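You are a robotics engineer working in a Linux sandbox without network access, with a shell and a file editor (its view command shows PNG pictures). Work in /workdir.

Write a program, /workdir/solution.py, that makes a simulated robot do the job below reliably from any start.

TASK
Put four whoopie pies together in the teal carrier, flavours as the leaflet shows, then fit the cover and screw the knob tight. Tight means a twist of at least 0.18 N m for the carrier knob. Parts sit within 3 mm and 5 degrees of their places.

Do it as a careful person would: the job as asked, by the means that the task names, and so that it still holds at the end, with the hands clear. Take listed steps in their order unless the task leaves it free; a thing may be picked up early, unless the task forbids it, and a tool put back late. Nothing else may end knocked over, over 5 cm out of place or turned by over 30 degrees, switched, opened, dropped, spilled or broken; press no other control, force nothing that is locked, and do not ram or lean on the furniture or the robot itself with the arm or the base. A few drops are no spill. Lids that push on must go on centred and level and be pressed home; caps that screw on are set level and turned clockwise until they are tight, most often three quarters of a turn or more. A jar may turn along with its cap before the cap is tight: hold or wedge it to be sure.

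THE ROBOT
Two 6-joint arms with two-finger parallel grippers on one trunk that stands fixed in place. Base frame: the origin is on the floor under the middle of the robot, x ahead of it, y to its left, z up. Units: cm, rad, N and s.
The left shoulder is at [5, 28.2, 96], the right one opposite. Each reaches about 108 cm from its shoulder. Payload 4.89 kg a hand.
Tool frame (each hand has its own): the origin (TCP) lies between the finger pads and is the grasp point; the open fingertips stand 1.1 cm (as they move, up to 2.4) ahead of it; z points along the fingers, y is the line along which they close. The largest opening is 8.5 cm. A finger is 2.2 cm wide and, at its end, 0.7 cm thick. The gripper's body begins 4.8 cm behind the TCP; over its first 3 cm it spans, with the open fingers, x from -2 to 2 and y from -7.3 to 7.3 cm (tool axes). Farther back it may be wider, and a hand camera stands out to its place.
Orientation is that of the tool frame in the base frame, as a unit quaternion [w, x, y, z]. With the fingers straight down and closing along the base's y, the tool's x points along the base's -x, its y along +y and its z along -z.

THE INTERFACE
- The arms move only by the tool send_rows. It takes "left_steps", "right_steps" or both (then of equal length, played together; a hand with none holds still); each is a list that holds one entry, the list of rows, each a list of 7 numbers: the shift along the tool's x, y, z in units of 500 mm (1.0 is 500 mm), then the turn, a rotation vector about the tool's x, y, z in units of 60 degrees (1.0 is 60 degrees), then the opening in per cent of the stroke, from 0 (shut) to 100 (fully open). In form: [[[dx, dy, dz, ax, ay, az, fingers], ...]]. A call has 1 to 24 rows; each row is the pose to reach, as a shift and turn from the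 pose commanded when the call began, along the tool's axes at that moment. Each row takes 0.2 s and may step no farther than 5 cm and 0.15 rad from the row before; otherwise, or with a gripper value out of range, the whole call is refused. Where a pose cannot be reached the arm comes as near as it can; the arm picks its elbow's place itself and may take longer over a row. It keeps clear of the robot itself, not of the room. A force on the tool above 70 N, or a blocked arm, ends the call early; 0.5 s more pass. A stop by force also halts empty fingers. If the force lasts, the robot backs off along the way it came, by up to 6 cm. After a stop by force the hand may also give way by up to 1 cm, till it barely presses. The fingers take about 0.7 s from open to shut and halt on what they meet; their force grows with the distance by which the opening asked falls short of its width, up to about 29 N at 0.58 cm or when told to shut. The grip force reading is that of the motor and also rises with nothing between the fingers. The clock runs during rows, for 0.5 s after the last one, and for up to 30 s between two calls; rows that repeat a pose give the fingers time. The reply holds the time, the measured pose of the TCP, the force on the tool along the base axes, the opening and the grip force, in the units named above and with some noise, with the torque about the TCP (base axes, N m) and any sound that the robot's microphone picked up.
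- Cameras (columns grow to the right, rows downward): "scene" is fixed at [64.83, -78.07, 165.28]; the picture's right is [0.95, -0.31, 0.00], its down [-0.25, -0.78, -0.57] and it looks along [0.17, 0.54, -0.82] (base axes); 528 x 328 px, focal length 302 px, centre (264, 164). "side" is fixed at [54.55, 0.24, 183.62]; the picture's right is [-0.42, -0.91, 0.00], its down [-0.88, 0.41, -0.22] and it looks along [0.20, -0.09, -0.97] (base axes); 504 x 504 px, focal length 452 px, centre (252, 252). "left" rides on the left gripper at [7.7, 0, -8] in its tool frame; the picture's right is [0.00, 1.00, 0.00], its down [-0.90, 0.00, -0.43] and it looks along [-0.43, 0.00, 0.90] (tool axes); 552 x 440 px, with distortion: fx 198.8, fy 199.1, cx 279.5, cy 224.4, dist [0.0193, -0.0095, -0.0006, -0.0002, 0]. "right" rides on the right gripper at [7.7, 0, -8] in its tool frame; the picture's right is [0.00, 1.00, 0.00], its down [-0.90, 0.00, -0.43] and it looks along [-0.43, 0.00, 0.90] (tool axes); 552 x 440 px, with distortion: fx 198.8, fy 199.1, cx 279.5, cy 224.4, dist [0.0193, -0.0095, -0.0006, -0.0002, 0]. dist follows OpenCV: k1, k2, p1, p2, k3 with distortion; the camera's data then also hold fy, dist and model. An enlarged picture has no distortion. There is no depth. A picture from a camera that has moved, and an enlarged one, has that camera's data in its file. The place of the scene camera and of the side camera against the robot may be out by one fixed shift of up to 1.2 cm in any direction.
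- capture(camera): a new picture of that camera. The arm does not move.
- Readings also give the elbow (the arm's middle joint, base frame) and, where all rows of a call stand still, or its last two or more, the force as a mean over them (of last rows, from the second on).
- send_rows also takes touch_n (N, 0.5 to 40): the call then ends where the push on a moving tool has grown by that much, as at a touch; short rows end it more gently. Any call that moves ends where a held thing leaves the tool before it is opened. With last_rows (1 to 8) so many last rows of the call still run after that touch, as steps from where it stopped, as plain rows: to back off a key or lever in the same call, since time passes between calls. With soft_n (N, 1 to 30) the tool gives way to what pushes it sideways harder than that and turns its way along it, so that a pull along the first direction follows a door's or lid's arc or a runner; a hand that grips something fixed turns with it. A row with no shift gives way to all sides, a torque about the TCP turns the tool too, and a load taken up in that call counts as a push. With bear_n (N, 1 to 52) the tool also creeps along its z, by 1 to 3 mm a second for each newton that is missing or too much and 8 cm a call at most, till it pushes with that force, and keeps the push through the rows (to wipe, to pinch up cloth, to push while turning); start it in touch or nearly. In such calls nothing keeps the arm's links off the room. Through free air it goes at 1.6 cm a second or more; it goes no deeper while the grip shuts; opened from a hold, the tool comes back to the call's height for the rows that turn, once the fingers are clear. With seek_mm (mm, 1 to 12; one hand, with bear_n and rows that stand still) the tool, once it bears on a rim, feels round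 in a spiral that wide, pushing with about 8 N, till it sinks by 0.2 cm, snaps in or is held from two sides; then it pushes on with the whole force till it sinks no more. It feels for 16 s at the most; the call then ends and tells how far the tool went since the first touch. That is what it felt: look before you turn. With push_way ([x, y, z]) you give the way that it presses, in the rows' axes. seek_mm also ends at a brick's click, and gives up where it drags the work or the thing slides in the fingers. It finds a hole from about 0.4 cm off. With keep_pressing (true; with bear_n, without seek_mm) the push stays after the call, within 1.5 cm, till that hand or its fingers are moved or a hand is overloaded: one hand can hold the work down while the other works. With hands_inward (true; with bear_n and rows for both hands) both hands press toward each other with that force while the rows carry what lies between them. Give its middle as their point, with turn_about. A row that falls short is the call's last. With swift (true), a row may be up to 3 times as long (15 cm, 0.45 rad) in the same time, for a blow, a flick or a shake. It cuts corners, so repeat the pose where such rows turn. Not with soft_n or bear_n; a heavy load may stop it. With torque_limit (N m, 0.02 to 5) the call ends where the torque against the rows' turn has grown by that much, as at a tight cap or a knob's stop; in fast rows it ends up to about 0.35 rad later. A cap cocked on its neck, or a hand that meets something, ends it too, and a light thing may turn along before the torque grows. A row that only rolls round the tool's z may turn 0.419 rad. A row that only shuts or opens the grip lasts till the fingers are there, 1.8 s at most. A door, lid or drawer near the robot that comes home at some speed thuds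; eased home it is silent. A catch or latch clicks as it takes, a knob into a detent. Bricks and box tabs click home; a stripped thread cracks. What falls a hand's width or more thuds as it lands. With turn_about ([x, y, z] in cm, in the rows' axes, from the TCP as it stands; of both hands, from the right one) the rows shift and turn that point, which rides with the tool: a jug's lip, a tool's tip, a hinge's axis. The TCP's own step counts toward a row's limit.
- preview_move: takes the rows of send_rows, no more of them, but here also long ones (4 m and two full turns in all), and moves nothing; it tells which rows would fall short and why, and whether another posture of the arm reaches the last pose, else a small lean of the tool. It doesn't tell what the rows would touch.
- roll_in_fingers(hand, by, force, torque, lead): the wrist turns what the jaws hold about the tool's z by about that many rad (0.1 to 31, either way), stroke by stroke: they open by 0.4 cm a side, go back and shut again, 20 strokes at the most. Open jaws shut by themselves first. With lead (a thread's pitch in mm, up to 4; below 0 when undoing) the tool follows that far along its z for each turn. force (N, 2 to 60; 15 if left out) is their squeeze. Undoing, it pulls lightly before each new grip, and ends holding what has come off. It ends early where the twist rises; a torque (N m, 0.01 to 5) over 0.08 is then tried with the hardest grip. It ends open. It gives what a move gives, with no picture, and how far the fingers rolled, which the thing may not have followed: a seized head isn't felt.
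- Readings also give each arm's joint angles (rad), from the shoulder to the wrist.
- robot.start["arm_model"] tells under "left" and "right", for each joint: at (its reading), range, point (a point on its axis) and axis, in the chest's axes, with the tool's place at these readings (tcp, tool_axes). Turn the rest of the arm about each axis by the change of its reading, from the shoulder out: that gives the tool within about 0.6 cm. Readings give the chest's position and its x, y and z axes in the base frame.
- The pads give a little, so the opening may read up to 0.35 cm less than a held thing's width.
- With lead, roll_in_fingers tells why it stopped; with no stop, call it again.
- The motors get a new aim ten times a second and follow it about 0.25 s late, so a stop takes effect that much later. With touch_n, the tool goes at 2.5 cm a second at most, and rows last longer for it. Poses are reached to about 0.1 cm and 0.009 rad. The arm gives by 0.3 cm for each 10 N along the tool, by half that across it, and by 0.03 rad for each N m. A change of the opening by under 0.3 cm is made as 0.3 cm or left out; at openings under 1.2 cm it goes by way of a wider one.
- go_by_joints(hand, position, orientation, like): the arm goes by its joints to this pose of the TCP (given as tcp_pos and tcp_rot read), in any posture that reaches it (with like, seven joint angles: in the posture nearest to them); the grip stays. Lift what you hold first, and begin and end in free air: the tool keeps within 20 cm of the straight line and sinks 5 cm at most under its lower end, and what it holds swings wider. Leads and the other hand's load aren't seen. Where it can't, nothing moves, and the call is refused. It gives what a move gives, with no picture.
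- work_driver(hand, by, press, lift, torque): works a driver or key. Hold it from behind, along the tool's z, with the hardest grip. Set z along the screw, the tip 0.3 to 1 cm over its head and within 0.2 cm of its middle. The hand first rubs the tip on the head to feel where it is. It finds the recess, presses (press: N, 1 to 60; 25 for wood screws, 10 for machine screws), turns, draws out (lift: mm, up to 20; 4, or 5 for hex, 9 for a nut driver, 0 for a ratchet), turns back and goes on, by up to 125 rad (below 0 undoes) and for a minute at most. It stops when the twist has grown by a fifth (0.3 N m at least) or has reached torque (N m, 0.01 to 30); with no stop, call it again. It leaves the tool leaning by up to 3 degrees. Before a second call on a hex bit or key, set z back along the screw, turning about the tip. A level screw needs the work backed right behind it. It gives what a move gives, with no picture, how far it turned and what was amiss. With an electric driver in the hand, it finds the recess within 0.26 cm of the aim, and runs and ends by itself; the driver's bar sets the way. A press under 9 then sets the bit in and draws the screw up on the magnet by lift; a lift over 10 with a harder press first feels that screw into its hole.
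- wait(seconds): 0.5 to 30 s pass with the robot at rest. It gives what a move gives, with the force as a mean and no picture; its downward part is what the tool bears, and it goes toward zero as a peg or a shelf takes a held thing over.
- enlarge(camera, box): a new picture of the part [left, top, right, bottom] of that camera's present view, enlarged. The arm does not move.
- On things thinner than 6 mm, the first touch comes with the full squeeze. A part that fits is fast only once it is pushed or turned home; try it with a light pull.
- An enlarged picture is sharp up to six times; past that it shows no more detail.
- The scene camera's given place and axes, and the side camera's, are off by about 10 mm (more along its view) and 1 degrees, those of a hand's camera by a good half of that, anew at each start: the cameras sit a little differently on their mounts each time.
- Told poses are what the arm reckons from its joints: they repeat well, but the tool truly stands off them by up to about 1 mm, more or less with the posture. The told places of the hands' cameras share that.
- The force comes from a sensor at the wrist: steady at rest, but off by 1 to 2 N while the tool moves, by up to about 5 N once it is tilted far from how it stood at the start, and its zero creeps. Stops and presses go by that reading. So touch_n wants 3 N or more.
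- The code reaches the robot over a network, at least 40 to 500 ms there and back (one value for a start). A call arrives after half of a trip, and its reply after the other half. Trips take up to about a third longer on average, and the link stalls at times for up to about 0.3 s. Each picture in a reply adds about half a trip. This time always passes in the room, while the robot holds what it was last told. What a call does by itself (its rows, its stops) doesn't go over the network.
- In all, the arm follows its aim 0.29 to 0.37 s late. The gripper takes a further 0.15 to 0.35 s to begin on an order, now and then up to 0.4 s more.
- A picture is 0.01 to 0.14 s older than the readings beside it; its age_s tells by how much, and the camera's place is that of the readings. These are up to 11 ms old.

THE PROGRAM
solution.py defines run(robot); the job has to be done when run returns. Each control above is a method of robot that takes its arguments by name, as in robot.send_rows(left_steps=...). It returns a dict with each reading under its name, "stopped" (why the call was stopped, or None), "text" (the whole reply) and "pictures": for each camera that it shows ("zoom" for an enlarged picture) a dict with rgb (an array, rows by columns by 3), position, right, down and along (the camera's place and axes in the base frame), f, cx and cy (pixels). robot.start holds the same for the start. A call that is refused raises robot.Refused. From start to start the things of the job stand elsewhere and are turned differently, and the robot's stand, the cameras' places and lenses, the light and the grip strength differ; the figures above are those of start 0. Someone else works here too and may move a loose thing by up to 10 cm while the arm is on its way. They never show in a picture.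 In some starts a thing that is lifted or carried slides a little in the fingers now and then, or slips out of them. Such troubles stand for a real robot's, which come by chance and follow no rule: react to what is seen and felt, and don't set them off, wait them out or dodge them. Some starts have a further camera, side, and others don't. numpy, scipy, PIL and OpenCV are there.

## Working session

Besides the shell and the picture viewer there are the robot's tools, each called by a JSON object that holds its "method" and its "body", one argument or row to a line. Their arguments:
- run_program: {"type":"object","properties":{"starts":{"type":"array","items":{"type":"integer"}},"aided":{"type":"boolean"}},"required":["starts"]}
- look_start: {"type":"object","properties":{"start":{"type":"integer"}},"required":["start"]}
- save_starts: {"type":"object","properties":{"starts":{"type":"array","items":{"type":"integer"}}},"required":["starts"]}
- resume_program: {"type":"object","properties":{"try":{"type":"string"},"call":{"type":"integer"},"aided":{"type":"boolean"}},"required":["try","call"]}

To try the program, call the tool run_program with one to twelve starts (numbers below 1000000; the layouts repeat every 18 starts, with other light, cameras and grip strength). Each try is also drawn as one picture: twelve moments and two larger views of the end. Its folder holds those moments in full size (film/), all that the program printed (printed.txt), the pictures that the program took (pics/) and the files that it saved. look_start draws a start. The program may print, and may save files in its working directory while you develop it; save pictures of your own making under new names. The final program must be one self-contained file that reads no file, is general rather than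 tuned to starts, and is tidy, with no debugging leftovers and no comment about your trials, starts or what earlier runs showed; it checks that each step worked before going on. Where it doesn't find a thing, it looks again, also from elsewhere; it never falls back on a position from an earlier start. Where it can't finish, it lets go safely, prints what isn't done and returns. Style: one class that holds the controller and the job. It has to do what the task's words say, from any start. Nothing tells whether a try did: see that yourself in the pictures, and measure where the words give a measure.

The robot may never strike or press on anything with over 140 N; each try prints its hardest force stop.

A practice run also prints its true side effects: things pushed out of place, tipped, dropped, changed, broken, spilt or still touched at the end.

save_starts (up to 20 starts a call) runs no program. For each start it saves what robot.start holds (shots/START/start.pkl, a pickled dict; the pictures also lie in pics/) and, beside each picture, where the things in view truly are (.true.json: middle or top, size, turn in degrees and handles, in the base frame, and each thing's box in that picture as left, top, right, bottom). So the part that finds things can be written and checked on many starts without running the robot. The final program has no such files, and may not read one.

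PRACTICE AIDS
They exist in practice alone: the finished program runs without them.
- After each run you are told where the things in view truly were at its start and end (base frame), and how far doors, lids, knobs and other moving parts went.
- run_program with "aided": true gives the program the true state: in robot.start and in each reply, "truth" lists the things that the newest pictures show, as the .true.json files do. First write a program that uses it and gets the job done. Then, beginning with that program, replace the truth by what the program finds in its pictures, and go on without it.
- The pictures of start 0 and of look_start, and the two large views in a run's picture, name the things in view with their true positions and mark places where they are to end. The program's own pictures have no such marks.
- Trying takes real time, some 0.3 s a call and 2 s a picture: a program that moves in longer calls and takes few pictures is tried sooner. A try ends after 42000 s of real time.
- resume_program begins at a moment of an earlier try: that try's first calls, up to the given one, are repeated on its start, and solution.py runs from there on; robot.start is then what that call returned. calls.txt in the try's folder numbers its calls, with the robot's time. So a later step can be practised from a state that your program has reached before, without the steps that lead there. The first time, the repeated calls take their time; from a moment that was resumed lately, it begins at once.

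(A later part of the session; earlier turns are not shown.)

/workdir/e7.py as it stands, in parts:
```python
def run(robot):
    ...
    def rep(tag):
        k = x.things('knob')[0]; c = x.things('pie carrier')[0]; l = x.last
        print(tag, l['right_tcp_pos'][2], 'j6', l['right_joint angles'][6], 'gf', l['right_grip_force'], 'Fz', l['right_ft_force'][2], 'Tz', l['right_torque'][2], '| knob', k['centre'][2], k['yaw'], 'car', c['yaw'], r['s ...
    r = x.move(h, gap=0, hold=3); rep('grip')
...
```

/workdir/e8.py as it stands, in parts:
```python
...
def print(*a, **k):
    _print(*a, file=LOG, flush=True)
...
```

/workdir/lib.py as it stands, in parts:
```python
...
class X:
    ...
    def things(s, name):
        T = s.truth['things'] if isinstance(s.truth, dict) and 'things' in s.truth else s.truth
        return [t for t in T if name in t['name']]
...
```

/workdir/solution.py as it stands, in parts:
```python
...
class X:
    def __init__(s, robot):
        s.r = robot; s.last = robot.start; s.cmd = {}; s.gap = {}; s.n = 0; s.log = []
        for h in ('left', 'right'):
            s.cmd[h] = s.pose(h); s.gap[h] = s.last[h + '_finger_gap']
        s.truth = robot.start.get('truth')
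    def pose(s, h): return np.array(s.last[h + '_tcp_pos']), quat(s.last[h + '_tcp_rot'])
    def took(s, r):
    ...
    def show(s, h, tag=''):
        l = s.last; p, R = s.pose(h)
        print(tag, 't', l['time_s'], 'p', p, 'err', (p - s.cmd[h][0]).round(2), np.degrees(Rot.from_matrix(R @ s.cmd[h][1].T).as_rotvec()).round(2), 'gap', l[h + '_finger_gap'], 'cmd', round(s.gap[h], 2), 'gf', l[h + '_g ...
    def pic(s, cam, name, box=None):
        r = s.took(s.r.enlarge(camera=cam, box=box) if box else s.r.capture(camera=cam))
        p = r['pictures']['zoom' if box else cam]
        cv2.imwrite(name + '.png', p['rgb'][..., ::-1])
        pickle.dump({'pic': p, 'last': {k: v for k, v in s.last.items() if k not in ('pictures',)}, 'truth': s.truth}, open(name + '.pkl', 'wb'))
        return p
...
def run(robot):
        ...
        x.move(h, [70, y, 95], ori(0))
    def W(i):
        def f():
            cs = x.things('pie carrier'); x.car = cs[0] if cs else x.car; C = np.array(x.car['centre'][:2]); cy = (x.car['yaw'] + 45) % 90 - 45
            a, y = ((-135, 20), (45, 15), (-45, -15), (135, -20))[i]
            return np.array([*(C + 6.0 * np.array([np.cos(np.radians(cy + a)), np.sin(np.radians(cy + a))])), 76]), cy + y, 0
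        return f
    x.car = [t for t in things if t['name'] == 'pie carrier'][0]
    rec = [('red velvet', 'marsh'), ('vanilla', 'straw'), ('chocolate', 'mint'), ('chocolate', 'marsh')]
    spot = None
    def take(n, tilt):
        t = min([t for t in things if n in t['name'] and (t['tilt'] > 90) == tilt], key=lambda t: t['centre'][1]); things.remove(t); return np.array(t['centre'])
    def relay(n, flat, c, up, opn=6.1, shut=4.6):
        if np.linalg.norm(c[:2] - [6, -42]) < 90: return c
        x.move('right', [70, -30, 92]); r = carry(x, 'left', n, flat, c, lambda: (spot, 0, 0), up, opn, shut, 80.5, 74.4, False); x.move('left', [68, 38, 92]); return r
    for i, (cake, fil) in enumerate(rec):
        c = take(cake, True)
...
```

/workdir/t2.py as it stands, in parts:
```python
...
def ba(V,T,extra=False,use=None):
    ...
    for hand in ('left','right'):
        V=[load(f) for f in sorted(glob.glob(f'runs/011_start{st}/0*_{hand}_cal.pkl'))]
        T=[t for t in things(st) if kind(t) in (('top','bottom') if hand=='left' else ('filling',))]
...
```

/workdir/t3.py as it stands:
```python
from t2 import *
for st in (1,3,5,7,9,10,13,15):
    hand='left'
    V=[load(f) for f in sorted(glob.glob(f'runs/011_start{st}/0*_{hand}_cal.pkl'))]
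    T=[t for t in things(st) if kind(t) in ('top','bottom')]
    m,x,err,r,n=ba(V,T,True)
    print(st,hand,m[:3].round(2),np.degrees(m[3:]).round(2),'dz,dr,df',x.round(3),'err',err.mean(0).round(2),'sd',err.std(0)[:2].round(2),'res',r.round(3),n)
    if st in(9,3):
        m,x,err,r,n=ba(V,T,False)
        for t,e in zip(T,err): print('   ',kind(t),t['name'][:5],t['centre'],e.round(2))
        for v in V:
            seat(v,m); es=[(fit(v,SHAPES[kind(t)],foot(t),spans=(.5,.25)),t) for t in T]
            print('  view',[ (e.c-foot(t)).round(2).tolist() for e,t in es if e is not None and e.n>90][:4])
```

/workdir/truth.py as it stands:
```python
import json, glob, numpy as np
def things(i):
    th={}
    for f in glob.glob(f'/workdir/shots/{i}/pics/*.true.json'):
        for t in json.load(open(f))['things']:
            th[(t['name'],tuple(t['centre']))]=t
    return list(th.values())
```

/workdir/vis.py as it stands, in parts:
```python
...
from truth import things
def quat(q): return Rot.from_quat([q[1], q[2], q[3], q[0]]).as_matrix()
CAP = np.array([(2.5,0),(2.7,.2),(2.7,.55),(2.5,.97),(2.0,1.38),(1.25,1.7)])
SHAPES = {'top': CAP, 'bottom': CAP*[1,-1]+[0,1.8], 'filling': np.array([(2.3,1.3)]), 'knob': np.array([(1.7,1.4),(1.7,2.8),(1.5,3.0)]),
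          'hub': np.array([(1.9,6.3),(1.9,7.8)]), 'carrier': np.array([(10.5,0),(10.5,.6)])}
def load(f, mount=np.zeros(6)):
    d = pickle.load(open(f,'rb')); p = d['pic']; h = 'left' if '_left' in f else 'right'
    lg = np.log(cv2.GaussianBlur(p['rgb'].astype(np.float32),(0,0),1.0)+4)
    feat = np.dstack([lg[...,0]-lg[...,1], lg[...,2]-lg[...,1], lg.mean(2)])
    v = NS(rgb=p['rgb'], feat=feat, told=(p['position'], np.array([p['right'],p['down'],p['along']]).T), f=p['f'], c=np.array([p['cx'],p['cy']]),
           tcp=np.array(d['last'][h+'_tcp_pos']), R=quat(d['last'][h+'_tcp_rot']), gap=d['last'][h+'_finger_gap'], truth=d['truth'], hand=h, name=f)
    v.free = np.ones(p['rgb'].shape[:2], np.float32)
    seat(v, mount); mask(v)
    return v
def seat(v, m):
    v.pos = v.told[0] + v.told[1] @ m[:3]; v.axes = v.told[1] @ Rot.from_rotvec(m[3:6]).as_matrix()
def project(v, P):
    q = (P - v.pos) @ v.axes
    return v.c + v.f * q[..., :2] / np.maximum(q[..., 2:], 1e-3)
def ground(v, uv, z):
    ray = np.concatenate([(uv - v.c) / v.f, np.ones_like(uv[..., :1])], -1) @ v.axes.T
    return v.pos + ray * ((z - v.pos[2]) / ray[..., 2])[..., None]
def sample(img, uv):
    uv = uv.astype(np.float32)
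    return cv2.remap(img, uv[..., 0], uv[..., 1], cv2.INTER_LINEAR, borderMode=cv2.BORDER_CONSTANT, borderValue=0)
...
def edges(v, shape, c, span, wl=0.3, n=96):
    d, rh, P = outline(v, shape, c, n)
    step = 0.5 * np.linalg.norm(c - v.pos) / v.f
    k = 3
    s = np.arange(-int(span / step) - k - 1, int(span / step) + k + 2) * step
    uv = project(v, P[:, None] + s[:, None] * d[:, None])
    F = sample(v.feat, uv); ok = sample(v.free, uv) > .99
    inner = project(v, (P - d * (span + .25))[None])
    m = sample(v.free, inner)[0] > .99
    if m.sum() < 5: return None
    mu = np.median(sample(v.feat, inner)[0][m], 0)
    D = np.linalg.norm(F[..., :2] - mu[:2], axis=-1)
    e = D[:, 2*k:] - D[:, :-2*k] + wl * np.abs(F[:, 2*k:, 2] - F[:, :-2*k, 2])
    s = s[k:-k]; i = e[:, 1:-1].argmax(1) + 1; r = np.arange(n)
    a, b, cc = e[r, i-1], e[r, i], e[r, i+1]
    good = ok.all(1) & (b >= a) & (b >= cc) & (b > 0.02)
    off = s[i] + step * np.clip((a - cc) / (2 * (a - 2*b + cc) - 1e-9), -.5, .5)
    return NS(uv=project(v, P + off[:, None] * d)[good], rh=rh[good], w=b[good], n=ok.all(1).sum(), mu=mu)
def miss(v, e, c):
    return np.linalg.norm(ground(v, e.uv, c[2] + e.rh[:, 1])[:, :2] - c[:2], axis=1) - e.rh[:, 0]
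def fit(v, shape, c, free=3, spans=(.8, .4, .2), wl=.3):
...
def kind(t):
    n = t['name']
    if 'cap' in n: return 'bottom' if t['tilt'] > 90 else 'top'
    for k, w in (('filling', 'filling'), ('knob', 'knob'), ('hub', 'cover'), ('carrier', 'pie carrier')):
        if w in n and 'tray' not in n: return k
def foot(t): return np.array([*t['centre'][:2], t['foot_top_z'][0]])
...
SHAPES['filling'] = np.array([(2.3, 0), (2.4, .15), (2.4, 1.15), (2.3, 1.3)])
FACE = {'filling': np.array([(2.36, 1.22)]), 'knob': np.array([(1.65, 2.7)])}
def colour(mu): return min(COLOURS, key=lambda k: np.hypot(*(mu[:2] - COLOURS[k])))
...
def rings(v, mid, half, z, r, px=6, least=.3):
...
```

```bash
cd /workdir && cat > t6.py <<'E'
from vis import *
import time
M=pickle.load(open('mounts.pkl','rb'))
KINDS={'white':('filling',),'mint':('filling',),'pink':('filling',),'red':('top','bottom'),'vanilla':('top','bottom'),'chocolate':('top','bottom'),'teal':()}
def scan(v,mid,half,floor):
    out=[]
    for k0,h,r in (('part',1.1,2.55),('knob',2.5,1.7),('hub',7.3,1.9),('carrier',0,10.5)):
        for s,p,mu in rings(v,mid,half,floor+h,r,least=.4):
            col=colour(mu)
            ks=KINDS[col] if k0=='part' else (k0,) if col==('white' if k0=='knob' else 'teal') else ()
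            fs=[]
            for k in ks:
                for sh in [SHAPES[k]]+([FACE[k]] if k in FACE and col=='white' else []):
                    z=floor-(.4 if k=='carrier' else 0); hh=sh[:,1].mean() if k not in('top','bottom') else (.4 if k=='top' else 1.4)
                    c=ground(v,project(v,p),z+hh)-[0,0,hh]
                    e=fit(v,sh,c,spans=(.6,.35,.25))
                    if e is not None: e.kind=k; e.col=col; e.s=s; e.dz=e.c[2]-z; e.face=sh is FACE.get(k); fs.append(e)
            if fs: out.append(max(fs,key=lambda e:e.q-(abs(e.dz) if e.kind in('top','bottom') else 0)))
    return out
if __name__=='__main__':
 for st in (1,3,5,7,9,10,13,15):
  T=[t for t in things(st) if kind(t)]
  for hand in ('left','right'):
    v=load(glob.glob(f'runs/011_start{st}/0*_{hand}_survey.pkl')[0],M[st,hand]); t0=time.time(); good=[];bad=[]
    for e in scan(v,v.tcp,38,74.4):
        t=min(T,key=lambda t:np.linalg.norm(foot(t)[:2]-e.c[:2])); ok=np.linalg.norm(foot(t)[:2]-e.c[:2])<1.8
        (good if ok else bad).append('%s%s%s %d %+.1f'%(e.col[:2],e.kind[0].upper(),'!' if ok and kind(t)!=e.kind else '',e.q*100,e.dz))
    print(st,hand[0],', '.join(good),' ///',', '.join(bad),round(time.time()-t0,1))
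E
python t6.py
```

```text
1 l reT 100 -1.3, vaT 95 -0.1, chT 100 -0.6, reB 100 -0.2, chT 100 -0.1, vaB 100 +0.0, chB 96 -0.2, chB 100 -0.4, whK 90 -1.3, teH! 44 -0.5, teC 96 -0.4  /// whK 69 -6.2, teH 44 -1.4, teH 64 -1.6, teH 66 -3.0 0.4
1 r piF 100 -0.5, miF 100 -0.3, whF 98 +0.5, whF 98 +0.3, teC 79 -0.9  /// miF 100 +15.9, teH 100 -3.2, teH 56 +5.1, teH 38 -1.3, teH 57 +0.1, teH 55 -0.3 0.3
3 l reT 100 -1.8, vaT 96 -0.3, chT 100 -1.2, reT! 98 +0.4, chT 100 -0.8, chT! 100 +0.0, chT! 100 +0.3, vaB 100 -0.2, whK 93 -1.3, teC 96 -0.7  /// whF 53 -7.7, teH 89 +7.6, teH 61 -3.8, teH 60 -3.3 0.4
3 r piF 90 -0.2, miF 98 -0.6, whF 94 +0.1, whF 95 +0.1, teH! 53 +2.5, teC 93 -0.6  /// whK 68 +3.9, teH 100 -2.5, teH 66 +0.5, teH 57 -1.7, teH 65 -1.7 0.3
5 l reT 100 -0.7, vaT 98 +0.0, chT 100 -0.2, chT 100 -0.0, vaB 97 +0.0, reB 98 +0.2, chB 100 -0.1, chB 97 +0.1, whK 92 -1.1, teC 98 -0.6  /// whF 60 +7.7, miF 50 -4.8, chT 50 +2.5, chT 69 -3.5, whF 44 +2.4, whK 85 -6.8, whK 70 -12.1, whK 80 +0.9, whK 80 +8.2, teH 56 -3.7, teH 48 -0.5 0.5
5 r vaT 100 -0.1, piF 100 -0.3, miF 92 -0.7, whF 98 -0.1, whF 72 +0.1, teH 100 -1.9, teC 97 -0.6  /// piF 58 -1.3, teH 65 -0.6, teH 53 -0.4, teH 51 -1.0, teH 59 -1.1 0.3
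7 l reT 100 -1.2, vaT 100 +0.1, chT 100 -0.7, reB 100 -0.2, chT 100 -0.3, chB 98 -0.2, vaB 100 -0.1, chB 100 -0.5, whK 85 -1.4, teC 100 -0.5  /// whF 100 +4.0, whF 80 -10.3, whK 100 +12.7, teH 54 -4.4, teH 51 -2.2 0.4
7 r piF 93 -0.8, miF 87 -0.6, whF 98 -0.2, whF 92 +0.0, teH 100 -2.1, teH! 44 +3.8, teC 100 -0.6  /// whF 47 -4.5, whF 41 -1.7, whK 69 +2.9, whK 48 -1.9, whK 58 -0.2, teH 76 +0.4, teH 76 +0.2, teH 78 -0.7 0.4
9 l reT 100 -1.1, vaT 94 +0.1, chT 100 -0.5, reB 100 -0.0, chT 100 -0.3, vaB 93 +0.2, chB 100 -0.4, chB 92 +0.1, whK 91 +1.7, teC 94 -0.2  /// teH 52 -3.5, teH 54 -1.6 0.3
9 r piF 100 -0.5, miF 95 -1.0, whF 100 -0.2, vaT 100 -1.2, whF 84 -0.0, teH 100 -2.7, teC 100 -0.8  /// miF 92 +15.9, whK 65 +2.1, whK 78 -16.5, whK 82 -13.0, teH 72 -0.2, teH 77 -0.3, teH 72 -2.5, teH 48 +3.5 0.4
10 l reT 100 -1.0, vaT 100 -0.0, chT 100 -0.6, chT 100 -0.4, reB 98 -0.2, chT! 100 +0.4, vaB 100 +0.0, chB 100 -0.1, whK 94 -1.2, teC 100 -0.5  /// whF 39 +5.3, whF 96 +12.8, miF 50 -1.8, whK 66 -6.7, whK 80 +10.8, teH 64 -4.4, teH 52 -0.6 0.4
10 r piF 97 -0.3, miF 87 -0.5, vaT 100 -0.3, whF 92 +0.4, whF 92 +0.3, teH 100 -2.4, teC 100 -0.6  /// miF 100 +8.2, miF 37 +8.0, miF 41 -3.1, whF 63 +12.2, whF 52 +4.3, whK 54 -4.4, teH 63 +0.0, teH 53 +1.9, teH 60 +0.4 0.4
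13 l reT 100 -1.4, vaT 100 -0.1, chT 100 -0.8, chT 100 -0.5, reB 100 -0.2, chT! 100 +0.3, vaB 100 -0.1, chB 100 -0.3, whK 88 -1.1, teC 98 -0.6  /// miF 81 +3.2, whF 100 +8.9, whK 100 +15.9, whK 74 +0.6, teH 60 -3.9, teH 63 -3.0 0.4
13 r piF 98 -0.9, miF 97 -0.9, whF 98 -0.4, whF 90 -0.2, teH 98 -2.8, teC 97 -1.1  /// miF 62 +4.4, miF 44 +5.8, miF 40 +2.9, miF 44 -4.4, whF 61 -16.5, whK 52 -6.4, whK 60 -0.7, whK 68 -9.7, whK 44 +3.9, whK 52 +9.2, teH 64 +0.0, teH 55 -1.2, teH 72 -1.5, teH 48 +2.4 0.4
15 l reT 100 -1.4, vaT 100 -0.0, chT 100 -0.8, reB 100 -0.2, chT 100 -0.6, vaB 98 -0.0, chT! 100 +0.4, chB 95 -0.2, whK 85 +2.1, teC 96 -0.4  /// miF 69 -6.6, whF 52 +7.8, whF 49 +0.2, whF 40 +4.2, whF 52 +7.9, whK 65 -9.0, whK 55 -4.4, whK 80 +3.3, teH 60 -3.8, teH 53 -2.1, teH 71 +12.5 0.5
15 r vaT 100 -0.5, piF 100 -0.3, miF 95 -0.8, whF 98 -0.0, whF 84 +0.3, teH 97 -2.3, teC 100 -0.7  /// miF 100 +14.3, whK 100 +8.2, teH 63 +0.7, teH 67 -1.0, teH 54 -0.3, teH 46 -1.9 0.3
```

```bash
cd /workdir && python - <<'E'
s=open('vis.py').read()
s=s.replace("""    a, b, cc = e[r, i-1], e[r, i], e[r, i+1]
    good = ok.all(1) & (b >= a) & (b >= cc) & (b > 0.02)
""","""    good = ok.all(1) & (e[r, i] > 0.02)
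    raw = sample(v.raw, uv); g = np.linalg.norm(raw[:, 2*k:] - raw[:, :-2*k], axis=-1)
    i = np.where(abs(np.arange(len(s)) - i[:, None]) <= 4, g, 0)[:, 1:-1].argmax(1) + 1
    a, b, cc = g[r, i-1], g[r, i], g[r, i+1]
    good &= (b >= a) & (b >= cc)
""")
s=s.replace("v.free = np.ones(","v.raw = cv2.GaussianBlur((p['rgb'].astype(np.float32)/255)**GAMMA,(0,0),0.8); v.free = np.ones(")
s=s.replace("def quat(","import os; GAMMA=float(os.environ.get('G',1))\ndef quat(",1)
s=s.replace("'knob': np.array([(1.65, 2.7)])}","'knob': np.array([(1.65, 2.7)]), 'hub': np.array([(1.9, 7.8)])}")
open('vis.py','w').write(s)
E
sed -i "s/if k in FACE and col=='white'/if k in FACE/" t6.py; sed -i 's/if st in(9,3)/if 0/' t3.py
for g in 1 2.2; do echo G=$g; G=$g python t3.py; done
```

```text
G=1
1 left [ 0.04  0.61 -0.43] [0.33 0.09 0.27] dz,dr,df [-0.013  0.01   0.003] err [ 0.01  0.07 -0.01] sd [0.04 0.03] res 0.02 41
3 left [0.83 0.38 0.12] [0.27 0.09 0.33] dz,dr,df [-0.06   0.034  0.001] err [-0.    0.16 -0.06] sd [0.09 0.09] res 0.021 40
5 left [0.21 0.45 0.44] [ 0.83 -0.09  0.97] dz,dr,df [0.056 0.001 0.004] err [0.14 0.04 0.06] sd [0.08 0.08] res 0.024 40
7 left [-0.73  0.17 -0.5 ] [0.41 0.41 0.  ] dz,dr,df [ 0.01   0.018 -0.   ] err [ 0.05 -0.1   0.01] sd [0.03 0.03] res 0.021 42
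9 left [ 0.27 -0.14 -0.31] [-0.33 -0.17  0.03] dz,dr,df [0.002 0.03  0.   ] err [ 0.07 -0.09  0.  ] sd [0.04 0.07] res 0.024 41
10 left [-0.17  0.28 -1.04] [ 0.5  -0.25  0.45] dz,dr,df [-0.064  0.032  0.002] err [ 0.03 -0.09 -0.06] sd [0.06 0.07] res 0.022 40
13 left [-0.03  0.02  0.28] [ 0.1  -0.37  0.34] dz,dr,df [0.007 0.007 0.003] err [-0.13  0.04  0.01] sd [0.06 0.07] res 0.019 41
15 left [ 0.32 -0.33 -1.23] [ 0.3   0.21 -0.25] dz,dr,df [0.08  0.019 0.001] err [0.11 0.06 0.08] sd [0.06 0.05] res 0.025 43
G=2.2
1 left [ 0.05  0.61 -0.47] [0.34 0.06 0.26] dz,dr,df [-0.021  0.021  0.004] err [ 0.02  0.07 -0.02] sd [0.04 0.03] res 0.021 39
3 left [0.84 0.35 0.01] [0.21 0.06 0.37] dz,dr,df [-0.073  0.054  0.005] err [ 0.01  0.15 -0.07] sd [0.09 0.1 ] res 0.023 38
5 left [0.2  0.43 0.38] [ 0.8  -0.08  0.97] dz,dr,df [0.035 0.01  0.006] err [0.14 0.04 0.03] sd [0.08 0.08] res 0.027 40
7 left [-0.75  0.17 -0.58] [0.41 0.45 0.02] dz,dr,df [-0.001  0.03   0.002] err [ 0.06 -0.1  -0.  ] sd [0.04 0.03] res 0.023 41
9 left [ 0.26 -0.16 -0.33] [-0.37 -0.17  0.01] dz,dr,df [-0.002  0.037  0.001] err [ 0.06 -0.09 -0.  ] sd [0.04 0.07] res 0.025 39
10 left [-0.15  0.26 -1.09] [ 0.45 -0.28  0.44] dz,dr,df [-0.066  0.036  0.005] err [ 0.03 -0.1  -0.07] sd [0.05 0.08] res 0.023 39
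13 left [-0.02  0.02  0.22] [ 0.11 -0.38  0.33] dz,dr,df [-0.004  0.022  0.006] err [-0.12  0.05 -0.  ] sd [0.06 0.07] res 0.022 38
15 left [ 0.3  -0.33 -1.24] [ 0.31  0.23 -0.23] dz,dr,df [0.077 0.031 0.002] err [0.11 0.06 0.08] sd [0.06 0.05] res 0.028 42
```

```bash
cd /workdir && cat > t7.py <<'E'
from t2 import *
import collections
R=collections.defaultdict(list); M={}
for st in (1,3,5,7,9,10,13,15):
  for hand in ('left','right'):
    V=[load(f) for f in sorted(glob.glob(f'runs/011_start{st}/0*_{hand}_cal.pkl'))]
    T=[t for t in things(st) if kind(t) in (('top','bottom') if hand=='left' else ('filling',))]
    m,x,err,r,n=ba(V,T); M[st,hand]=m
    if hand=='right': print(st,m[:3].round(2),np.degrees(m[3:]).round(2),x.round(3),err.mean(0).round(2),err.std(0).round(2),r.round(3))
    for v in V:
        seat(v,m)
        for t,er in zip(T,err):
            c=foot(t)+er; e=edges(v,SHAPES[kind(t)],c,.25)
            if e is None or e.n<80: continue
            P=ground(v,e.uv,c[2]+e.rh[:,1]); d=(P-c)[:,:2]; d/=np.linalg.norm(d,axis=1)[:,None]
            tt=((P-v.pos)[:,:2]*d).sum(1)/(v.pos[2]-P[:,2])
            R[kind(t),t['name'][:3]].append(np.c_[tt,miss(v,e,c)])
pickle.dump(M,open('mounts.pkl','wb'))
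bins=np.arange(-.9,1.3,.15); print(' '*16,' '.join('%5.2f'%(b+.075) for b in bins[:-1]))
for k in sorted(R):
    a=np.concatenate(R[k]); i=np.digitize(a[:,0],bins)
    print(str(k[0]+' '+k[1]).ljust(16),' '.join('%5.2f'%np.median(a[i==j,1]) if (i==j).sum()>15 else '     ' for j in range(1,len(bins))))
E
python t7.py
```

```text
1 [-0.28  0.22  0.36] [ 0.51 -0.61  0.2 ] [ 0.392 -0.161 -0.   ] [-0.05 -0.07  0.39] [0.38 0.2  0.  ] 0.043
3 [-0.05  0.06  0.71] [ 0.74 -0.94  0.36] [ 0.384 -0.16   0.   ] [0.04 0.05 0.38] [0.39 0.18 0.  ] 0.043
5 [0.4  0.26 1.43] [-0.21  0.23 -0.02] [ 0.379 -0.163  0.   ] [ 0.02 -0.07  0.38] [0.38 0.21 0.  ] 0.042
7 [ 0.19 -0.05  0.88] [-0.22 -0.54  0.04] [ 0.453 -0.181 -0.   ] [ 0.05 -0.21  0.45] [0.46 0.2  0.  ] 0.044
9 [ 0.38 -0.13  1.37] [ 0.6   0.37 -0.75] [ 0.473 -0.174 -0.   ] [ 0.   -0.11  0.47] [0.47 0.19 0.  ] 0.043
10 [0.14 0.31 0.59] [-0.03  0.1  -0.4 ] [ 0.596 -0.     0.   ] [-0.04  0.09  0.6 ] [0.56 0.29 0.  ] 0.227
13 [-0.24 -0.09  1.44] [-0.53 -0.51 -0.02] [ 0.552 -0.     0.   ] [-0.06 -0.06  0.55] [0.56 0.34 0.  ] 0.228
15 [0.31 0.11 0.62] [-0.69  0.8  -0.22] [ 0.437 -0.185 -0.   ] [ 0.1  -0.21  0.44] [0.45 0.17 0.  ] 0.043
                 -0.83 -0.68 -0.53 -0.37 -0.22 -0.07  0.08  0.23  0.38  0.53  0.68  0.83  0.98  1.13
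bottom cho        0.11  0.07  0.04  0.03  0.01 -0.00  0.00  0.00  0.00 -0.01  0.01  0.02  0.02 -0.01
bottom red        0.07  0.05  0.04  0.02 -0.00 -0.00 -0.00 -0.00  0.00  0.01  0.00  0.01  0.03  0.05
bottom van                    0.04  0.03  0.01 -0.02 -0.01  0.00  0.01  0.01  0.03  0.06            
filling mar      -0.14 -0.12 -0.08 -0.12 -0.15 -0.18 -0.18 -0.19 -0.18 -0.17 -0.17 -0.16 -0.18 -0.15
filling min                  -0.13 -0.12 -0.14 -0.16 -0.19 -0.18 -0.17 -0.17 -0.16 -0.13            
filling str            -0.13 -0.13 -0.12 -0.13 -0.18 -0.17 -0.17 -0.17 -0.16 -0.14 -0.13 -0.11      
top cho           0.06  0.04  0.03  0.02  0.01  0.02  0.02  0.02  0.03  0.04  0.05  0.07  0.09  0.10
top red           0.09  0.06  0.03  0.03  0.01  0.01  0.01  0.02  0.03  0.03  0.05  0.07  0.06  0.08
top van           0.05  0.05  0.03  0.03  0.03  0.04  0.03  0.03  0.06  0.07  0.08  0.11  0.15  0.18
```

```bash
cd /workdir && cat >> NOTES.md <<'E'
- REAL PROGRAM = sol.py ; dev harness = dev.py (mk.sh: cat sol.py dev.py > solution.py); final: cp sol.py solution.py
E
cat > sol.py <<'E'
"""Put four whoopie pies together in the teal carrier, fit the cover and screw the knob tight.

Every thing in this job is round, so each is found the same way: a ring filter on a top view of a
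hand camera's picture proposes it, and a fit of its outline measures it. The right hand assembles;
the left hand brings it the parts that it cannot reach. Lengths are in cm, angles in degrees, and
heights count from the table top. A thing's place is the middle of its underside.
"""
from types import SimpleNamespace as Record

import cv2
import numpy as np
from scipy.optimize import least_squares
from scipy.spatial.transform import Rotation

# The leaflet's pies: bearing of the well from the post (0 is ahead, 90 left), cake, filling.
PIES = [(-135, 'red velvet', 'white'), (45, 'vanilla', 'strawberry'),
        (-45, 'chocolate', 'mint'), (135, 'chocolate', 'white')]
LAYERS = ('bottom', 'filling', 'top')

# Colours as log(red / green), log(blue / green). Marshmallow and the knob are white.
COLOURS = {'white': (0.01, -0.03), 'strawberry': (0.39, 0.12), 'mint': (-0.28, -0.22),
           'chocolate': (0.35, -0.16), 'vanilla': (0.23, -0.58), 'red velvet': (1.05, -0.03),
           'teal': (-0.76, -0.01)}
CAKES = ('chocolate', 'vanilla', 'red velvet')
DOME = np.array([(2.55, 0.0), (2.71, 0.15), (2.71, 0.62), (2.5, 1.07), (2.0, 1.47), (1.25, 1.72)])

# outlines: profiles (radius, height) that a camera may see; waist: height of the ring that shows
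# best; tips: height of the fingertips in the grip; wide, shut: openings to approach and to hold.
KINDS = {
    'bottom': Record(colours=CAKES, outlines=[DOME * (1, -1) + (0, 1.8)], radius=2.7, waist=1.4,
                     height=1.8, tips=0.9, wide=6.4, shut=4.6),
    'top': Record(colours=CAKES, outlines=[DOME], radius=2.7, waist=0.4,
                  height=1.8, tips=0.2, wide=6.4, shut=4.6),
    'filling': Record(colours=('white', 'strawberry', 'mint'),
                      outlines=[np.array([(2.38, 0.1), (2.38, 1.2)]), np.array([(2.36, 1.22)])],
                      radius=2.45, waist=1.1, height=1.3, tips=0.25, wide=5.8, shut=4.3),
    'knob': Record(colours=('white',),
                   outlines=[np.array([(1.05, 0.0), (1.7, 1.5), (1.7, 2.7), (1.4, 3.0)]),
                             np.array([(1.65, 2.7), (1.4, 3.0)])],
                   radius=1.7, waist=2.5, height=3.0, tips=1.6, wide=4.8, shut=2.8),
    'cover': Record(colours=('teal',), outlines=[np.array([(1.9, 7.8)])], radius=1.9, waist=7.8,
                    height=7.8, tips=6.55, wide=5.4, shut=3.0),
    'carrier': Record(colours=('teal',), outlines=[np.array([(10.5, 0.0), (10.5, 0.6)])],
                      radius=10.5, waist=0.4, height=2.0),
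}
TRAY, TRAY_RIM = 0.4, 1.1
PLATE, DECK, WELL_RIM, STUD_TOP = 0.6, 1.4, 2.0, 9.6
WELL_OFFSET, WELL_RADIUS, POST_RADIUS = 6.0, 3.0, 0.6
COVER_RADIUS, COVER_WALL = 10.0, 6.3
KNOB_LOOSE, KNOB_HOME, THREAD_PITCH_MM = 9.1, 8.4, 1.25
CLEAR = STUD_TOP + 1.0
PLACE_TOLERANCE = 0.16
TWIST = 0.3
TOUCH = 3.0

SIDES = {'left': 1, 'right': -1}
SHOULDER = np.array([6.0, 42.0, 96.0])
WRIST_OFFSET, WRIST_LINK, WRIST_TO_TCP, MAX_STRETCH = 13.4, 10.0, 24.2, 80.3
STROKE = 8.5
UP = np.array([0.0, 0.0, 1.0])


def facing(yaw, lean=0.0):
    """Fingers down, leaning away from the camera's side, then turned about the vertical."""
    turn = Rotation.from_euler('yz', [-lean, yaw], degrees=True)
    return turn.as_matrix() @ np.diag([-1.0, 1.0, -1.0])


def heading(degrees):
    """Level unit vectors for bearings."""
    angle = np.radians(degrees)
    return np.stack([np.cos(angle), np.sin(angle), np.zeros_like(angle)], -1)


def apart(a, b):
    """Level distance between points."""
    return np.linalg.norm((np.asarray(a) - b)[..., :2], axis=-1)


def at_height(point, height):
    return np.array([point[0], point[1], height])


def fingertip(gap):
    """How far the fingertips stand ahead of the TCP at this opening."""
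    return np.interp(gap, [3.2, 4.4, 5.0, 6.4, 8.5], [2.35, 2.2, 2.1, 1.79, 1.1])


def finger_points(gap, side, margin=0.0):
    """Points on one finger and its links, in the tool frame."""
    points = []
    for back in np.linspace(-margin, 7.0, 12):
        half = np.interp(back, [3.8, 5.0], [1.1, 2.0]) + margin
        thick = np.interp(back, [0.0, 1.2, 3.8, 7.0], [0.7, 0.9, 1.9, 3.2]) + margin
        points += [(x, side * (gap / 2 + y), fingertip(gap) - back)
                   for x in (-half, 0.0, half) for y in (-margin, thick / 2, thick)]
    return np.array(points)


def hand_points(gap):
    """Points on the fingers, and on the undersides of the gripper's body and camera."""
    body = [(x, y, -4.8) for x in np.linspace(-2, 2, 5) for y in np.linspace(-7.3, 7.3, 15)]
    camera = [(x, y, -7.0) for x in np.linspace(-4, 10, 15) for y in np.linspace(-4, 4, 9)]
    return np.vstack([finger_points(gap, 1), finger_points(gap, -1), body, camera])


def project(view, points):
    local = (points - view.pos) @ view.axes
    return view.centre + view.f * local[..., :2] / np.maximum(local[..., 2:], 0.01)


def unproject(view, pixels, height):
    """Where the rays through these pixels reach that height."""
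    flat = (pixels - view.centre) / view.f
    rays = np.concatenate([flat, np.ones_like(flat[..., :1])], -1) @ view.axes.T
    return view.pos + rays * np.expand_dims((height - view.pos[2]) / rays[..., 2], -1)


def sample(image, pixels):
    pixels = np.clip(pixels, -9, 9999).astype(np.float32)
    return cv2.remap(image, pixels[..., 0], pixels[..., 1], cv2.INTER_LINEAR)


def colour_name(tone):
    return min(COLOURS, key=lambda name: np.linalg.norm(tone[:2] - COLOURS[name]))


class WhoopiePieJob:
    """The controller of both arms and the job that they do."""

    def __init__(self, robot):
        self.robot = robot
        self.state = dict(robot.start)
        self.gap = {hand: STROKE for hand in SIDES}
        self.table = {hand: 0.0 for hand in SIDES}
        self.mount = {hand: np.zeros(6) for hand in SIDES}
        self.calibrated = set()
        self.lens = {hand: self.read_lens(hand) for hand in SIDES}
        self.paper = {}
        self.carrier = None
        self.carrier_yaw = 0.0
        self.stacks = [[] for _ in PIES]
        self.covered = False
        self.tight = False
        self.loose = []
        self.held = None
        self.dropped = False
        self.relay_spot = None

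    # ---------------------------------------------------------------- motion

    def pose(self, hand):
        w, x, y, z = self.state[hand + '_tcp_rot']
        pos = np.array(self.state[hand + '_tcp_pos']) - self.table[hand] * UP
        return pos, Rotation.from_quat([x, y, z, w]).as_matrix()

    def shoulder(self, hand):
        return SHOULDER * (1, SIDES[hand], 1) - self.table[hand] * UP

    def reaches(self, hand, pos, rot):
        wrist = pos - WRIST_TO_TCP * rot[:, 2] - self.shoulder(hand)
        swing = (np.arctan2(wrist[1], wrist[0])
                 + SIDES[hand] * np.arcsin(min(1.0, WRIST_OFFSET / apart(wrist, 0))))
        across = np.array([-np.sin(swing), np.cos(swing), 0.0])
        link = np.cross(rot[:, 2], across)
        arm = wrist - (wrist @ across) * across - WRIST_LINK * link / np.linalg.norm(link)
        return np.linalg.norm(arm) < MAX_STRETCH

    def send(self, hand, rows, **options):
        """Play rows of shift (cm) and turn (rad) in the tool's axes. Returns why they stopped."""
        opening = 100.0 * self.gap[hand] / STROKE
        units = np.repeat([50.0, np.pi / 3], 3)
        steps = [[*(row / units).tolist(), opening] for row in rows]
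        self.state.update(self.robot.send_rows(**{hand + '_steps': [steps]}, **options))
        return self.state['stopped']

    def move(self, hand, pos, rot=None, step=4.0, **options):
        """Go straight to a pose. False if the hand was stopped, fell short or lost its load."""
        rot = self.pose(hand)[1] if rot is None else rot
        for attempt in range(6):
            here, axes = self.pose(hand)
            way = np.r_[axes.T @ (pos - here), Rotation.from_matrix(axes.T @ rot).as_rotvec()]
            shift, turn = np.linalg.norm(way[:3]), np.linalg.norm(way[3:])
            if shift < (0.12 if attempt else 0.02) and turn < 0.015:
                return True
            count = int(max(shift / step, turn / 0.14)) + 1
            rows = [way * min(1.0, k / count) for k in range(1, min(count + 2, 24) + 1)]
            stopped = self.send(hand, rows, **options)
            if self.held and self.held.hand == hand and not self.gripping(hand):
                self.held, self.dropped = None, True
                return False
            if stopped and 'left the tool' not in stopped:
                return False
        return False

    def lower(self, hand, pos, step=0.5, force=TOUCH):
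        """Go down to a point, but stop at the first touch."""
        return self.move(hand, pos, step=step, touch_n=force)

    def rise(self, hand, height=CLEAR + 2.6):
        pos = self.pose(hand)[0]
        return pos[2] > height - 0.2 or self.move(hand, at_height(pos, height), step=2.0)

    def set_gap(self, hand, gap):
        self.gap[hand] = gap
        for _ in range(2):
            if not self.send(hand, [np.zeros(6)] * 3):
                break

    def gripping(self, hand):
        return (self.state[hand + '_finger_gap'] > self.gap[hand] + 0.04
                and self.state[hand + '_grip_force'] > 1.0)

    def park(self, hand):
        spot = np.array([62.0, 40.0 * SIDES[hand], 22.0])
        if apart(self.pose(hand)[0], spot) > 2.0:
            self.rise(hand)
            self.move(hand, spot, facing(0), step=4.8)

    def travel(self, hand, pos, rot):
        """Go to a pose above the work, with the other hand out of the way."""
        self.park('left' if hand == 'right' else 'right')
        return self.rise(hand, min(pos[2], CLEAR + 2.6)) and self.move(hand, pos, rot)

    def go_near(self, hand, pos, rot):
        """Travel to a viewpoint, or as near to it as the arm reaches."""
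        back = at_height(self.shoulder(hand) - pos, 0.0)
        for _ in range(80):
            if self.reaches(hand, pos, rot):
                break
            pos = pos + back / np.linalg.norm(back)
        if not self.travel(hand, pos, rot):
            raise RuntimeError(f'the {hand} hand cannot get to a viewpoint')

    # -------------------------------------------------------------- pictures

    def read_lens(self, hand):
        """The hand camera's plain picture, with its pose in the tool frame."""
        picture = self.robot.start['pictures'][hand]
        tcp, rot = self.pose(hand)
        axes = np.column_stack([picture[name] for name in ('right', 'down', 'along')])
        return Record(pos=rot.T @ (picture['position'] - tcp), axes=rot.T @ axes, f=picture['f'],
                      centre=np.array([picture['cx'], picture['cy']]),
                      size=np.array(picture['rgb'].shape[1::-1]))

    def look(self, hand, middle, half):
        """An enlarged picture of what lies within half cm of a point, and of the hand's load."""
        tcp, rot = self.pose(hand)
        lens = self.lens[hand]
        points = middle + half * heading(np.arange(0, 360, 20))
        if self.held:
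            load = tcp + rot @ self.held.offset + KINDS[self.held.kind].waist * UP
            points = np.vstack([points, load + 4.0 * heading(np.arange(0, 360, 45))])
        pixels = project(lens, (points - tcp) @ rot)
        low = np.clip(pixels.min(0), 0, lens.size - 100)
        high = np.clip(pixels.max(0), low + 100, lens.size)
        reply = self.robot.enlarge(camera=hand, box=[int(v) for v in (*low, *high)])
        picture = reply['pictures']['zoom']
        rgb = cv2.GaussianBlur(picture['rgb'].astype(np.float32), (0, 0), 0.9)
        log = np.log(rgb + 4.0)
        view = Record(
            hand=hand, middle=middle, half=half, rgb=rgb, f=picture['f'],
            tone=np.dstack([log[..., 0] - log[..., 1], log[..., 2] - log[..., 1], log.mean(2)]),
            centre=np.array([picture['cx'], picture['cy']]), told_pos=np.array(picture['position']),
            told_axes=np.column_stack([picture[name] for name in ('right', 'down', 'along')]),
            free=np.ones(rgb.shape[:2], np.float32))
        self.seat_camera(view, self.mount[hand])
        margin = 0.12 if hand in self.calibrated else 0.5
        for side in (1, -1):
            finger = finger_points(self.state[hand + '_finger_gap'], side, margin)
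            self.blank(view, tcp + finger @ rot.T)
        return view

    def seat_camera(self, view, mount):
        """Correct a view's told camera pose by how the camera sits on its mount."""
        view.pos = view.told_pos + view.told_axes @ mount[:3] - self.table[view.hand] * UP
        view.axes = view.told_axes @ Rotation.from_rotvec(mount[3:]).as_matrix()

    @staticmethod
    def blank(view, points):
        """Mark the part of a view that these points hide."""
        pixels = np.clip(project(view, points), -5000, 5000)
        cv2.fillConvexPoly(view.free, cv2.convexHull(np.int32(np.round(pixels))), 0.0)

    def blank_part(self, view, kind, pos):
        shape = KINDS[kind]
        ring = pos + (shape.radius + 0.1) * heading(np.arange(0, 360, 15))
        low = COVER_WALL if kind == 'cover' else 0.0
        self.blank(view, np.vstack([ring + low * UP, ring + shape.height * UP]))

    @staticmethod
    def top_view(view, middle, half, height, scale=6):
        """The level plane at a height as the camera saw it: points, tones, and which are seen."""
        ticks = np.arange(-half, half, 1 / scale)
        grid = np.dstack([*np.meshgrid(middle[0] + ticks, middle[1] + ticks, indexing='ij'),
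                          np.full((len(ticks),) * 2, float(height))])
        pixels = project(view, grid)
        blur = max(0.5, 0.5 * view.f / (view.pos[2] - height) / scale)
        seen = cv2.erode(np.float32(sample(view.free, pixels) > 0.99), np.ones((3, 3)))
        return grid, sample(cv2.GaussianBlur(view.tone, (0, 0), blur), pixels), seen

    def ring_scores(self, view, middle, half, height, radius, scale=6):
        """For each point of a level plane: the share of a ring around it that shows as an edge."""
        grid, tone, seen = self.top_view(view, middle, half + radius, height, scale)
        along, across = np.gradient(tone * np.float32([1, 1, 0.4]), axis=(0, 1))
        weight = seen / ((along ** 2 + across ** 2).sum(-1) + 0.015 ** 2)
        edge = ((along + 1j * across) ** 2).sum(-1) * weight
        ticks = np.arange(-int((radius + 0.6) * scale), int((radius + 0.6) * scale) + 1) / scale
        spokes = ticks[:, None] + 1j * ticks
        ring = np.exp(-0.5 * ((abs(spokes) - radius) / 0.2) ** 2)
        kernel = ring / ring.sum() * np.exp(2j * np.angle(spokes))

        def correlate(image, mask):
            return cv2.filter2D(np.float32(image), -1, np.float32(mask),
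                                borderType=cv2.BORDER_CONSTANT)

        score = correlate(edge.real, kernel.real) + correlate(edge.imag, kernel.imag)
        return grid, score / np.maximum(correlate(seen, abs(kernel)), 0.5)

    def rings(self, view, middle, half, height, radius):
        """Centres and colours of the rings of this size in a view, the clearest first."""
        grid, score = self.ring_scores(view, middle, half, height, radius)
        peaks = (score == cv2.dilate(score, np.ones((13, 13)))) & (score > 0.38)
        found = []
        for centre in grid[peaks][np.argsort(-score[peaks])][:30]:
            inside = centre + max(0.7 * radius, radius - 1.0) * heading(np.arange(0, 360, 10))
            pixels = project(view, inside[None])
            tones = sample(view.tone, pixels)[sample(view.free, pixels) > 0.99]
            if len(tones) > 8:
                found.append((centre, colour_name(np.median(tones, 0))))
        return found

    @staticmethod
    def edges(view, profile, pos, span):
        """Edge points within span cm of the outline that a round thing at pos would show."""
        count = 192 if profile[0, 0] > 5 else 96
        ways = heading(np.arange(count) * 360 / count)
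        outward = (ways @ (pos - view.pos))[:, None] + profile[:, 0]
        rings = profile[(outward / (view.pos[2] - pos[2] - profile[:, 1])).argmax(1)]
        outline = pos + ways * rings[:, :1] + UP * rings[:, 1:]
        step = 0.5 * np.linalg.norm(outline - view.pos, axis=1).mean() / view.f
        offsets = np.arange(-int(span / step) - 4, int(span / step) + 5) * step
        pixels = project(view, outline[:, None] + offsets[:, None] * ways[:, None])
        seen = (sample(view.free, pixels) > 0.99).all(1)
        if seen.sum() < count / 8:
            return None
        # A change of colour tells the edge from a shadow's; the plain picture places it exactly.
        tone, rgb = sample(view.tone, pixels), sample(view.rgb, pixels)
        other = np.linalg.norm(tone[..., :2] - np.median(tone[seen, 0, :2], 0), axis=-1)
        change = other[:, 6:] - other[:, :-6] + 0.3 * abs(tone[:, 6:, 2] - tone[:, :-6, 2])
        slope = np.linalg.norm(rgb[:, 6:] - rgb[:, :-6], axis=-1)
        near = abs(np.arange(slope.shape[1]) - change.argmax(1)[:, None]) <= 4
        best = (slope * near)[:, 1:-1].argmax(1) + 1
        before, peak, after = (slope[np.arange(count), best + k] for k in (-1, 0, 1))
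        good = seen & (peak > before) & (peak >= after) & (change.max(1) > 0.02)
        if good.sum() < count / 8:
            return None
        offset = offsets[best + 3] + step * (after - before) / (4 * peak - 2 * (before + after) + 1e-6)
        return Record(pixels=project(view, (outline + offset[:, None] * ways)[good]),
                      rings=rings[good], seen=seen.sum(), share=seen.mean(),
                      colour=colour_name(np.median(tone[seen, 0], 0)))

    def trace(self, view, kind, guess, fixed=False, spans=(0.6, 0.35, 0.2)):
        """Fit a thing's outline near a guess, at the guess's height if fixed. None if it is not there."""
        free = 2 if fixed else 3
        fits = []
        for profile in KINDS[kind].outlines:
            pos = np.array(guess, float)
            for span in spans:
                found = self.edges(view, profile, pos, span)
                if found is None:
                    break

                def misses(values):
                    centre = np.r_[values, guess[free:]]
                    points = unproject(view, found.pixels, centre[2] + found.rings[:, 1])
                    return apart(points, centre) - found.rings[:, 0]

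                pos[:free] = least_squares(misses, pos[:free], loss='cauchy', f_scale=span / 5).x
                if np.linalg.norm(pos - guess) > 5.0:
                    break
            else:
                quality = (abs(misses(pos[:free])) < 0.1).sum() / found.seen
                fits.append(Record(kind=kind, colour=found.colour, pos=pos, quality=quality,
                                   share=found.share, view=view))
        fits = [fit for fit in fits if fit.quality > 0.5]
        return max(fits, key=lambda fit: fit.quality, default=None)

    def paper_map(self, view, middle, half):
        """Points of the tray's floor, which of them are seen, and which show bare baking paper."""
        grid, tone, seen = self.top_view(view, middle, half, TRAY, 4)
        tint = cv2.medianBlur(tone[..., 0] - tone[..., 1], 5)
        return grid, seen > 0.5, (abs(tint - self.paper[view.hand]) < 0.09) & (seen > 0.5)

    # -------------------------------------------------------- finding things

    def on_carrier(self, pos):
        return self.carrier is not None and apart(pos, self.carrier) < 10.0

    def support(self, kind, pos):
        """The height of the surface that a thing seen at pos most likely rests on."""
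        if kind == 'carrier':
            return 0.0
        if not self.on_carrier(pos):
            return TRAY if pos[2] > 0.1 else 0.0
        if kind == 'cover':
            return PLATE
        levels = [DECK] + [PLATE + COVER_WALL] * self.covered
        for well, stack in enumerate(self.stacks):
            if apart(pos, self.well(well)) < 3.0:
                levels += [part.level + KINDS[part.kind].height for part in stack]
        return min(levels, key=lambda level: abs(level - pos[2]))

    def scan(self, view, kinds=tuple(KINDS)):
        """All things of these kinds that a view shows."""
        searches = [(('carrier',), 0.4, 10.5), (LAYERS, 1.5, 2.55), (LAYERS, 4.0, 2.55),
                    (('knob',), 2.9, 1.7), (('cover',), 8.2, 1.9)]
        slack = 1.5 if view.hand in self.calibrated else 3.0
        found = []
        for group, height, radius in searches:
            group = [kind for kind in group if kind in kinds]
            for centre, colour in self.rings(view, view.middle, view.half, height, radius) if group else []:
                fits = [self.trace(view, kind, centre - KINDS[kind].waist * UP)
                        for kind in group if colour in KINDS[kind].colours]
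                fits = [fit for fit in fits if fit and fit.colour == colour and fit.share > 0.4
                        and fit.quality > (0.55 if fit.kind == 'carrier' else 0.72)]
                for fit in fits:
                    fit.misfit = abs(fit.pos[2] - self.support(fit.kind, fit.pos))
                fit = min(fits, key=lambda fit: fit.misfit, default=None)
                if fit and fit.misfit < slack and not any(self.same(fit, other) for other in found):
                    found.append(fit)
        return found

    @staticmethod
    def same(a, b, within=1.8):
        alike = a.kind == b.kind or {a.kind, b.kind} == {'bottom', 'top'}
        return alike and a.colour == b.colour and apart(a.pos, b.pos) < within

    def group(self, views, kinds=tuple(KINDS), within=1.8):
        """Sightings of the things that two or more views agree on, the nearest sighting first."""
        sightings = [fit for view in views for fit in self.scan(view, kinds)]
        groups = []
        for fit in sorted(sightings, key=lambda fit: np.linalg.norm(fit.pos - fit.view.pos)):
            match = next((group for group in groups if self.same(fit, group[0], within)), None)
            if match:
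                match.append(fit)
            else:
                groups.append([fit])
        return [group for group in groups if len(group) > 1]

    def remember(self, fit, sure):
        """Note a loose part, in place of whatever was thought to lie there."""
        level = self.support(fit.kind, fit.pos)
        pos = fit.pos
        if not sure or fit.misfit < 0.35 or not self.on_carrier(pos) and fit.kind not in ('bottom', 'top'):
            level = level if sure or self.on_carrier(pos) else TRAY
            waist = KINDS[fit.kind].waist * UP
            pos = unproject(fit.view, project(fit.view, pos + waist), level + waist[2]) - waist
        part = Record(kind=fit.kind, colour=fit.colour, pos=pos, sure=sure, snags=[])
        for well, stack in enumerate(self.stacks):
            if apart(pos, self.well(well)) < 0.8 and any(
                    old.colour == part.colour and abs(old.level - pos[2]) < 1.2 for old in stack):
                return None
        if part.kind == 'cover' and self.on_carrier(pos) and self.covered or part.kind == 'carrier':
            return None
        old = next((old for old in self.loose if self.same(old, part)), None)
        if old is None:
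            self.loose.append(part)
            return part
        if sure or not old.sure:
            old.kind, old.pos, old.sure = part.kind, part.pos, sure
        return old

    def forget(self, part):
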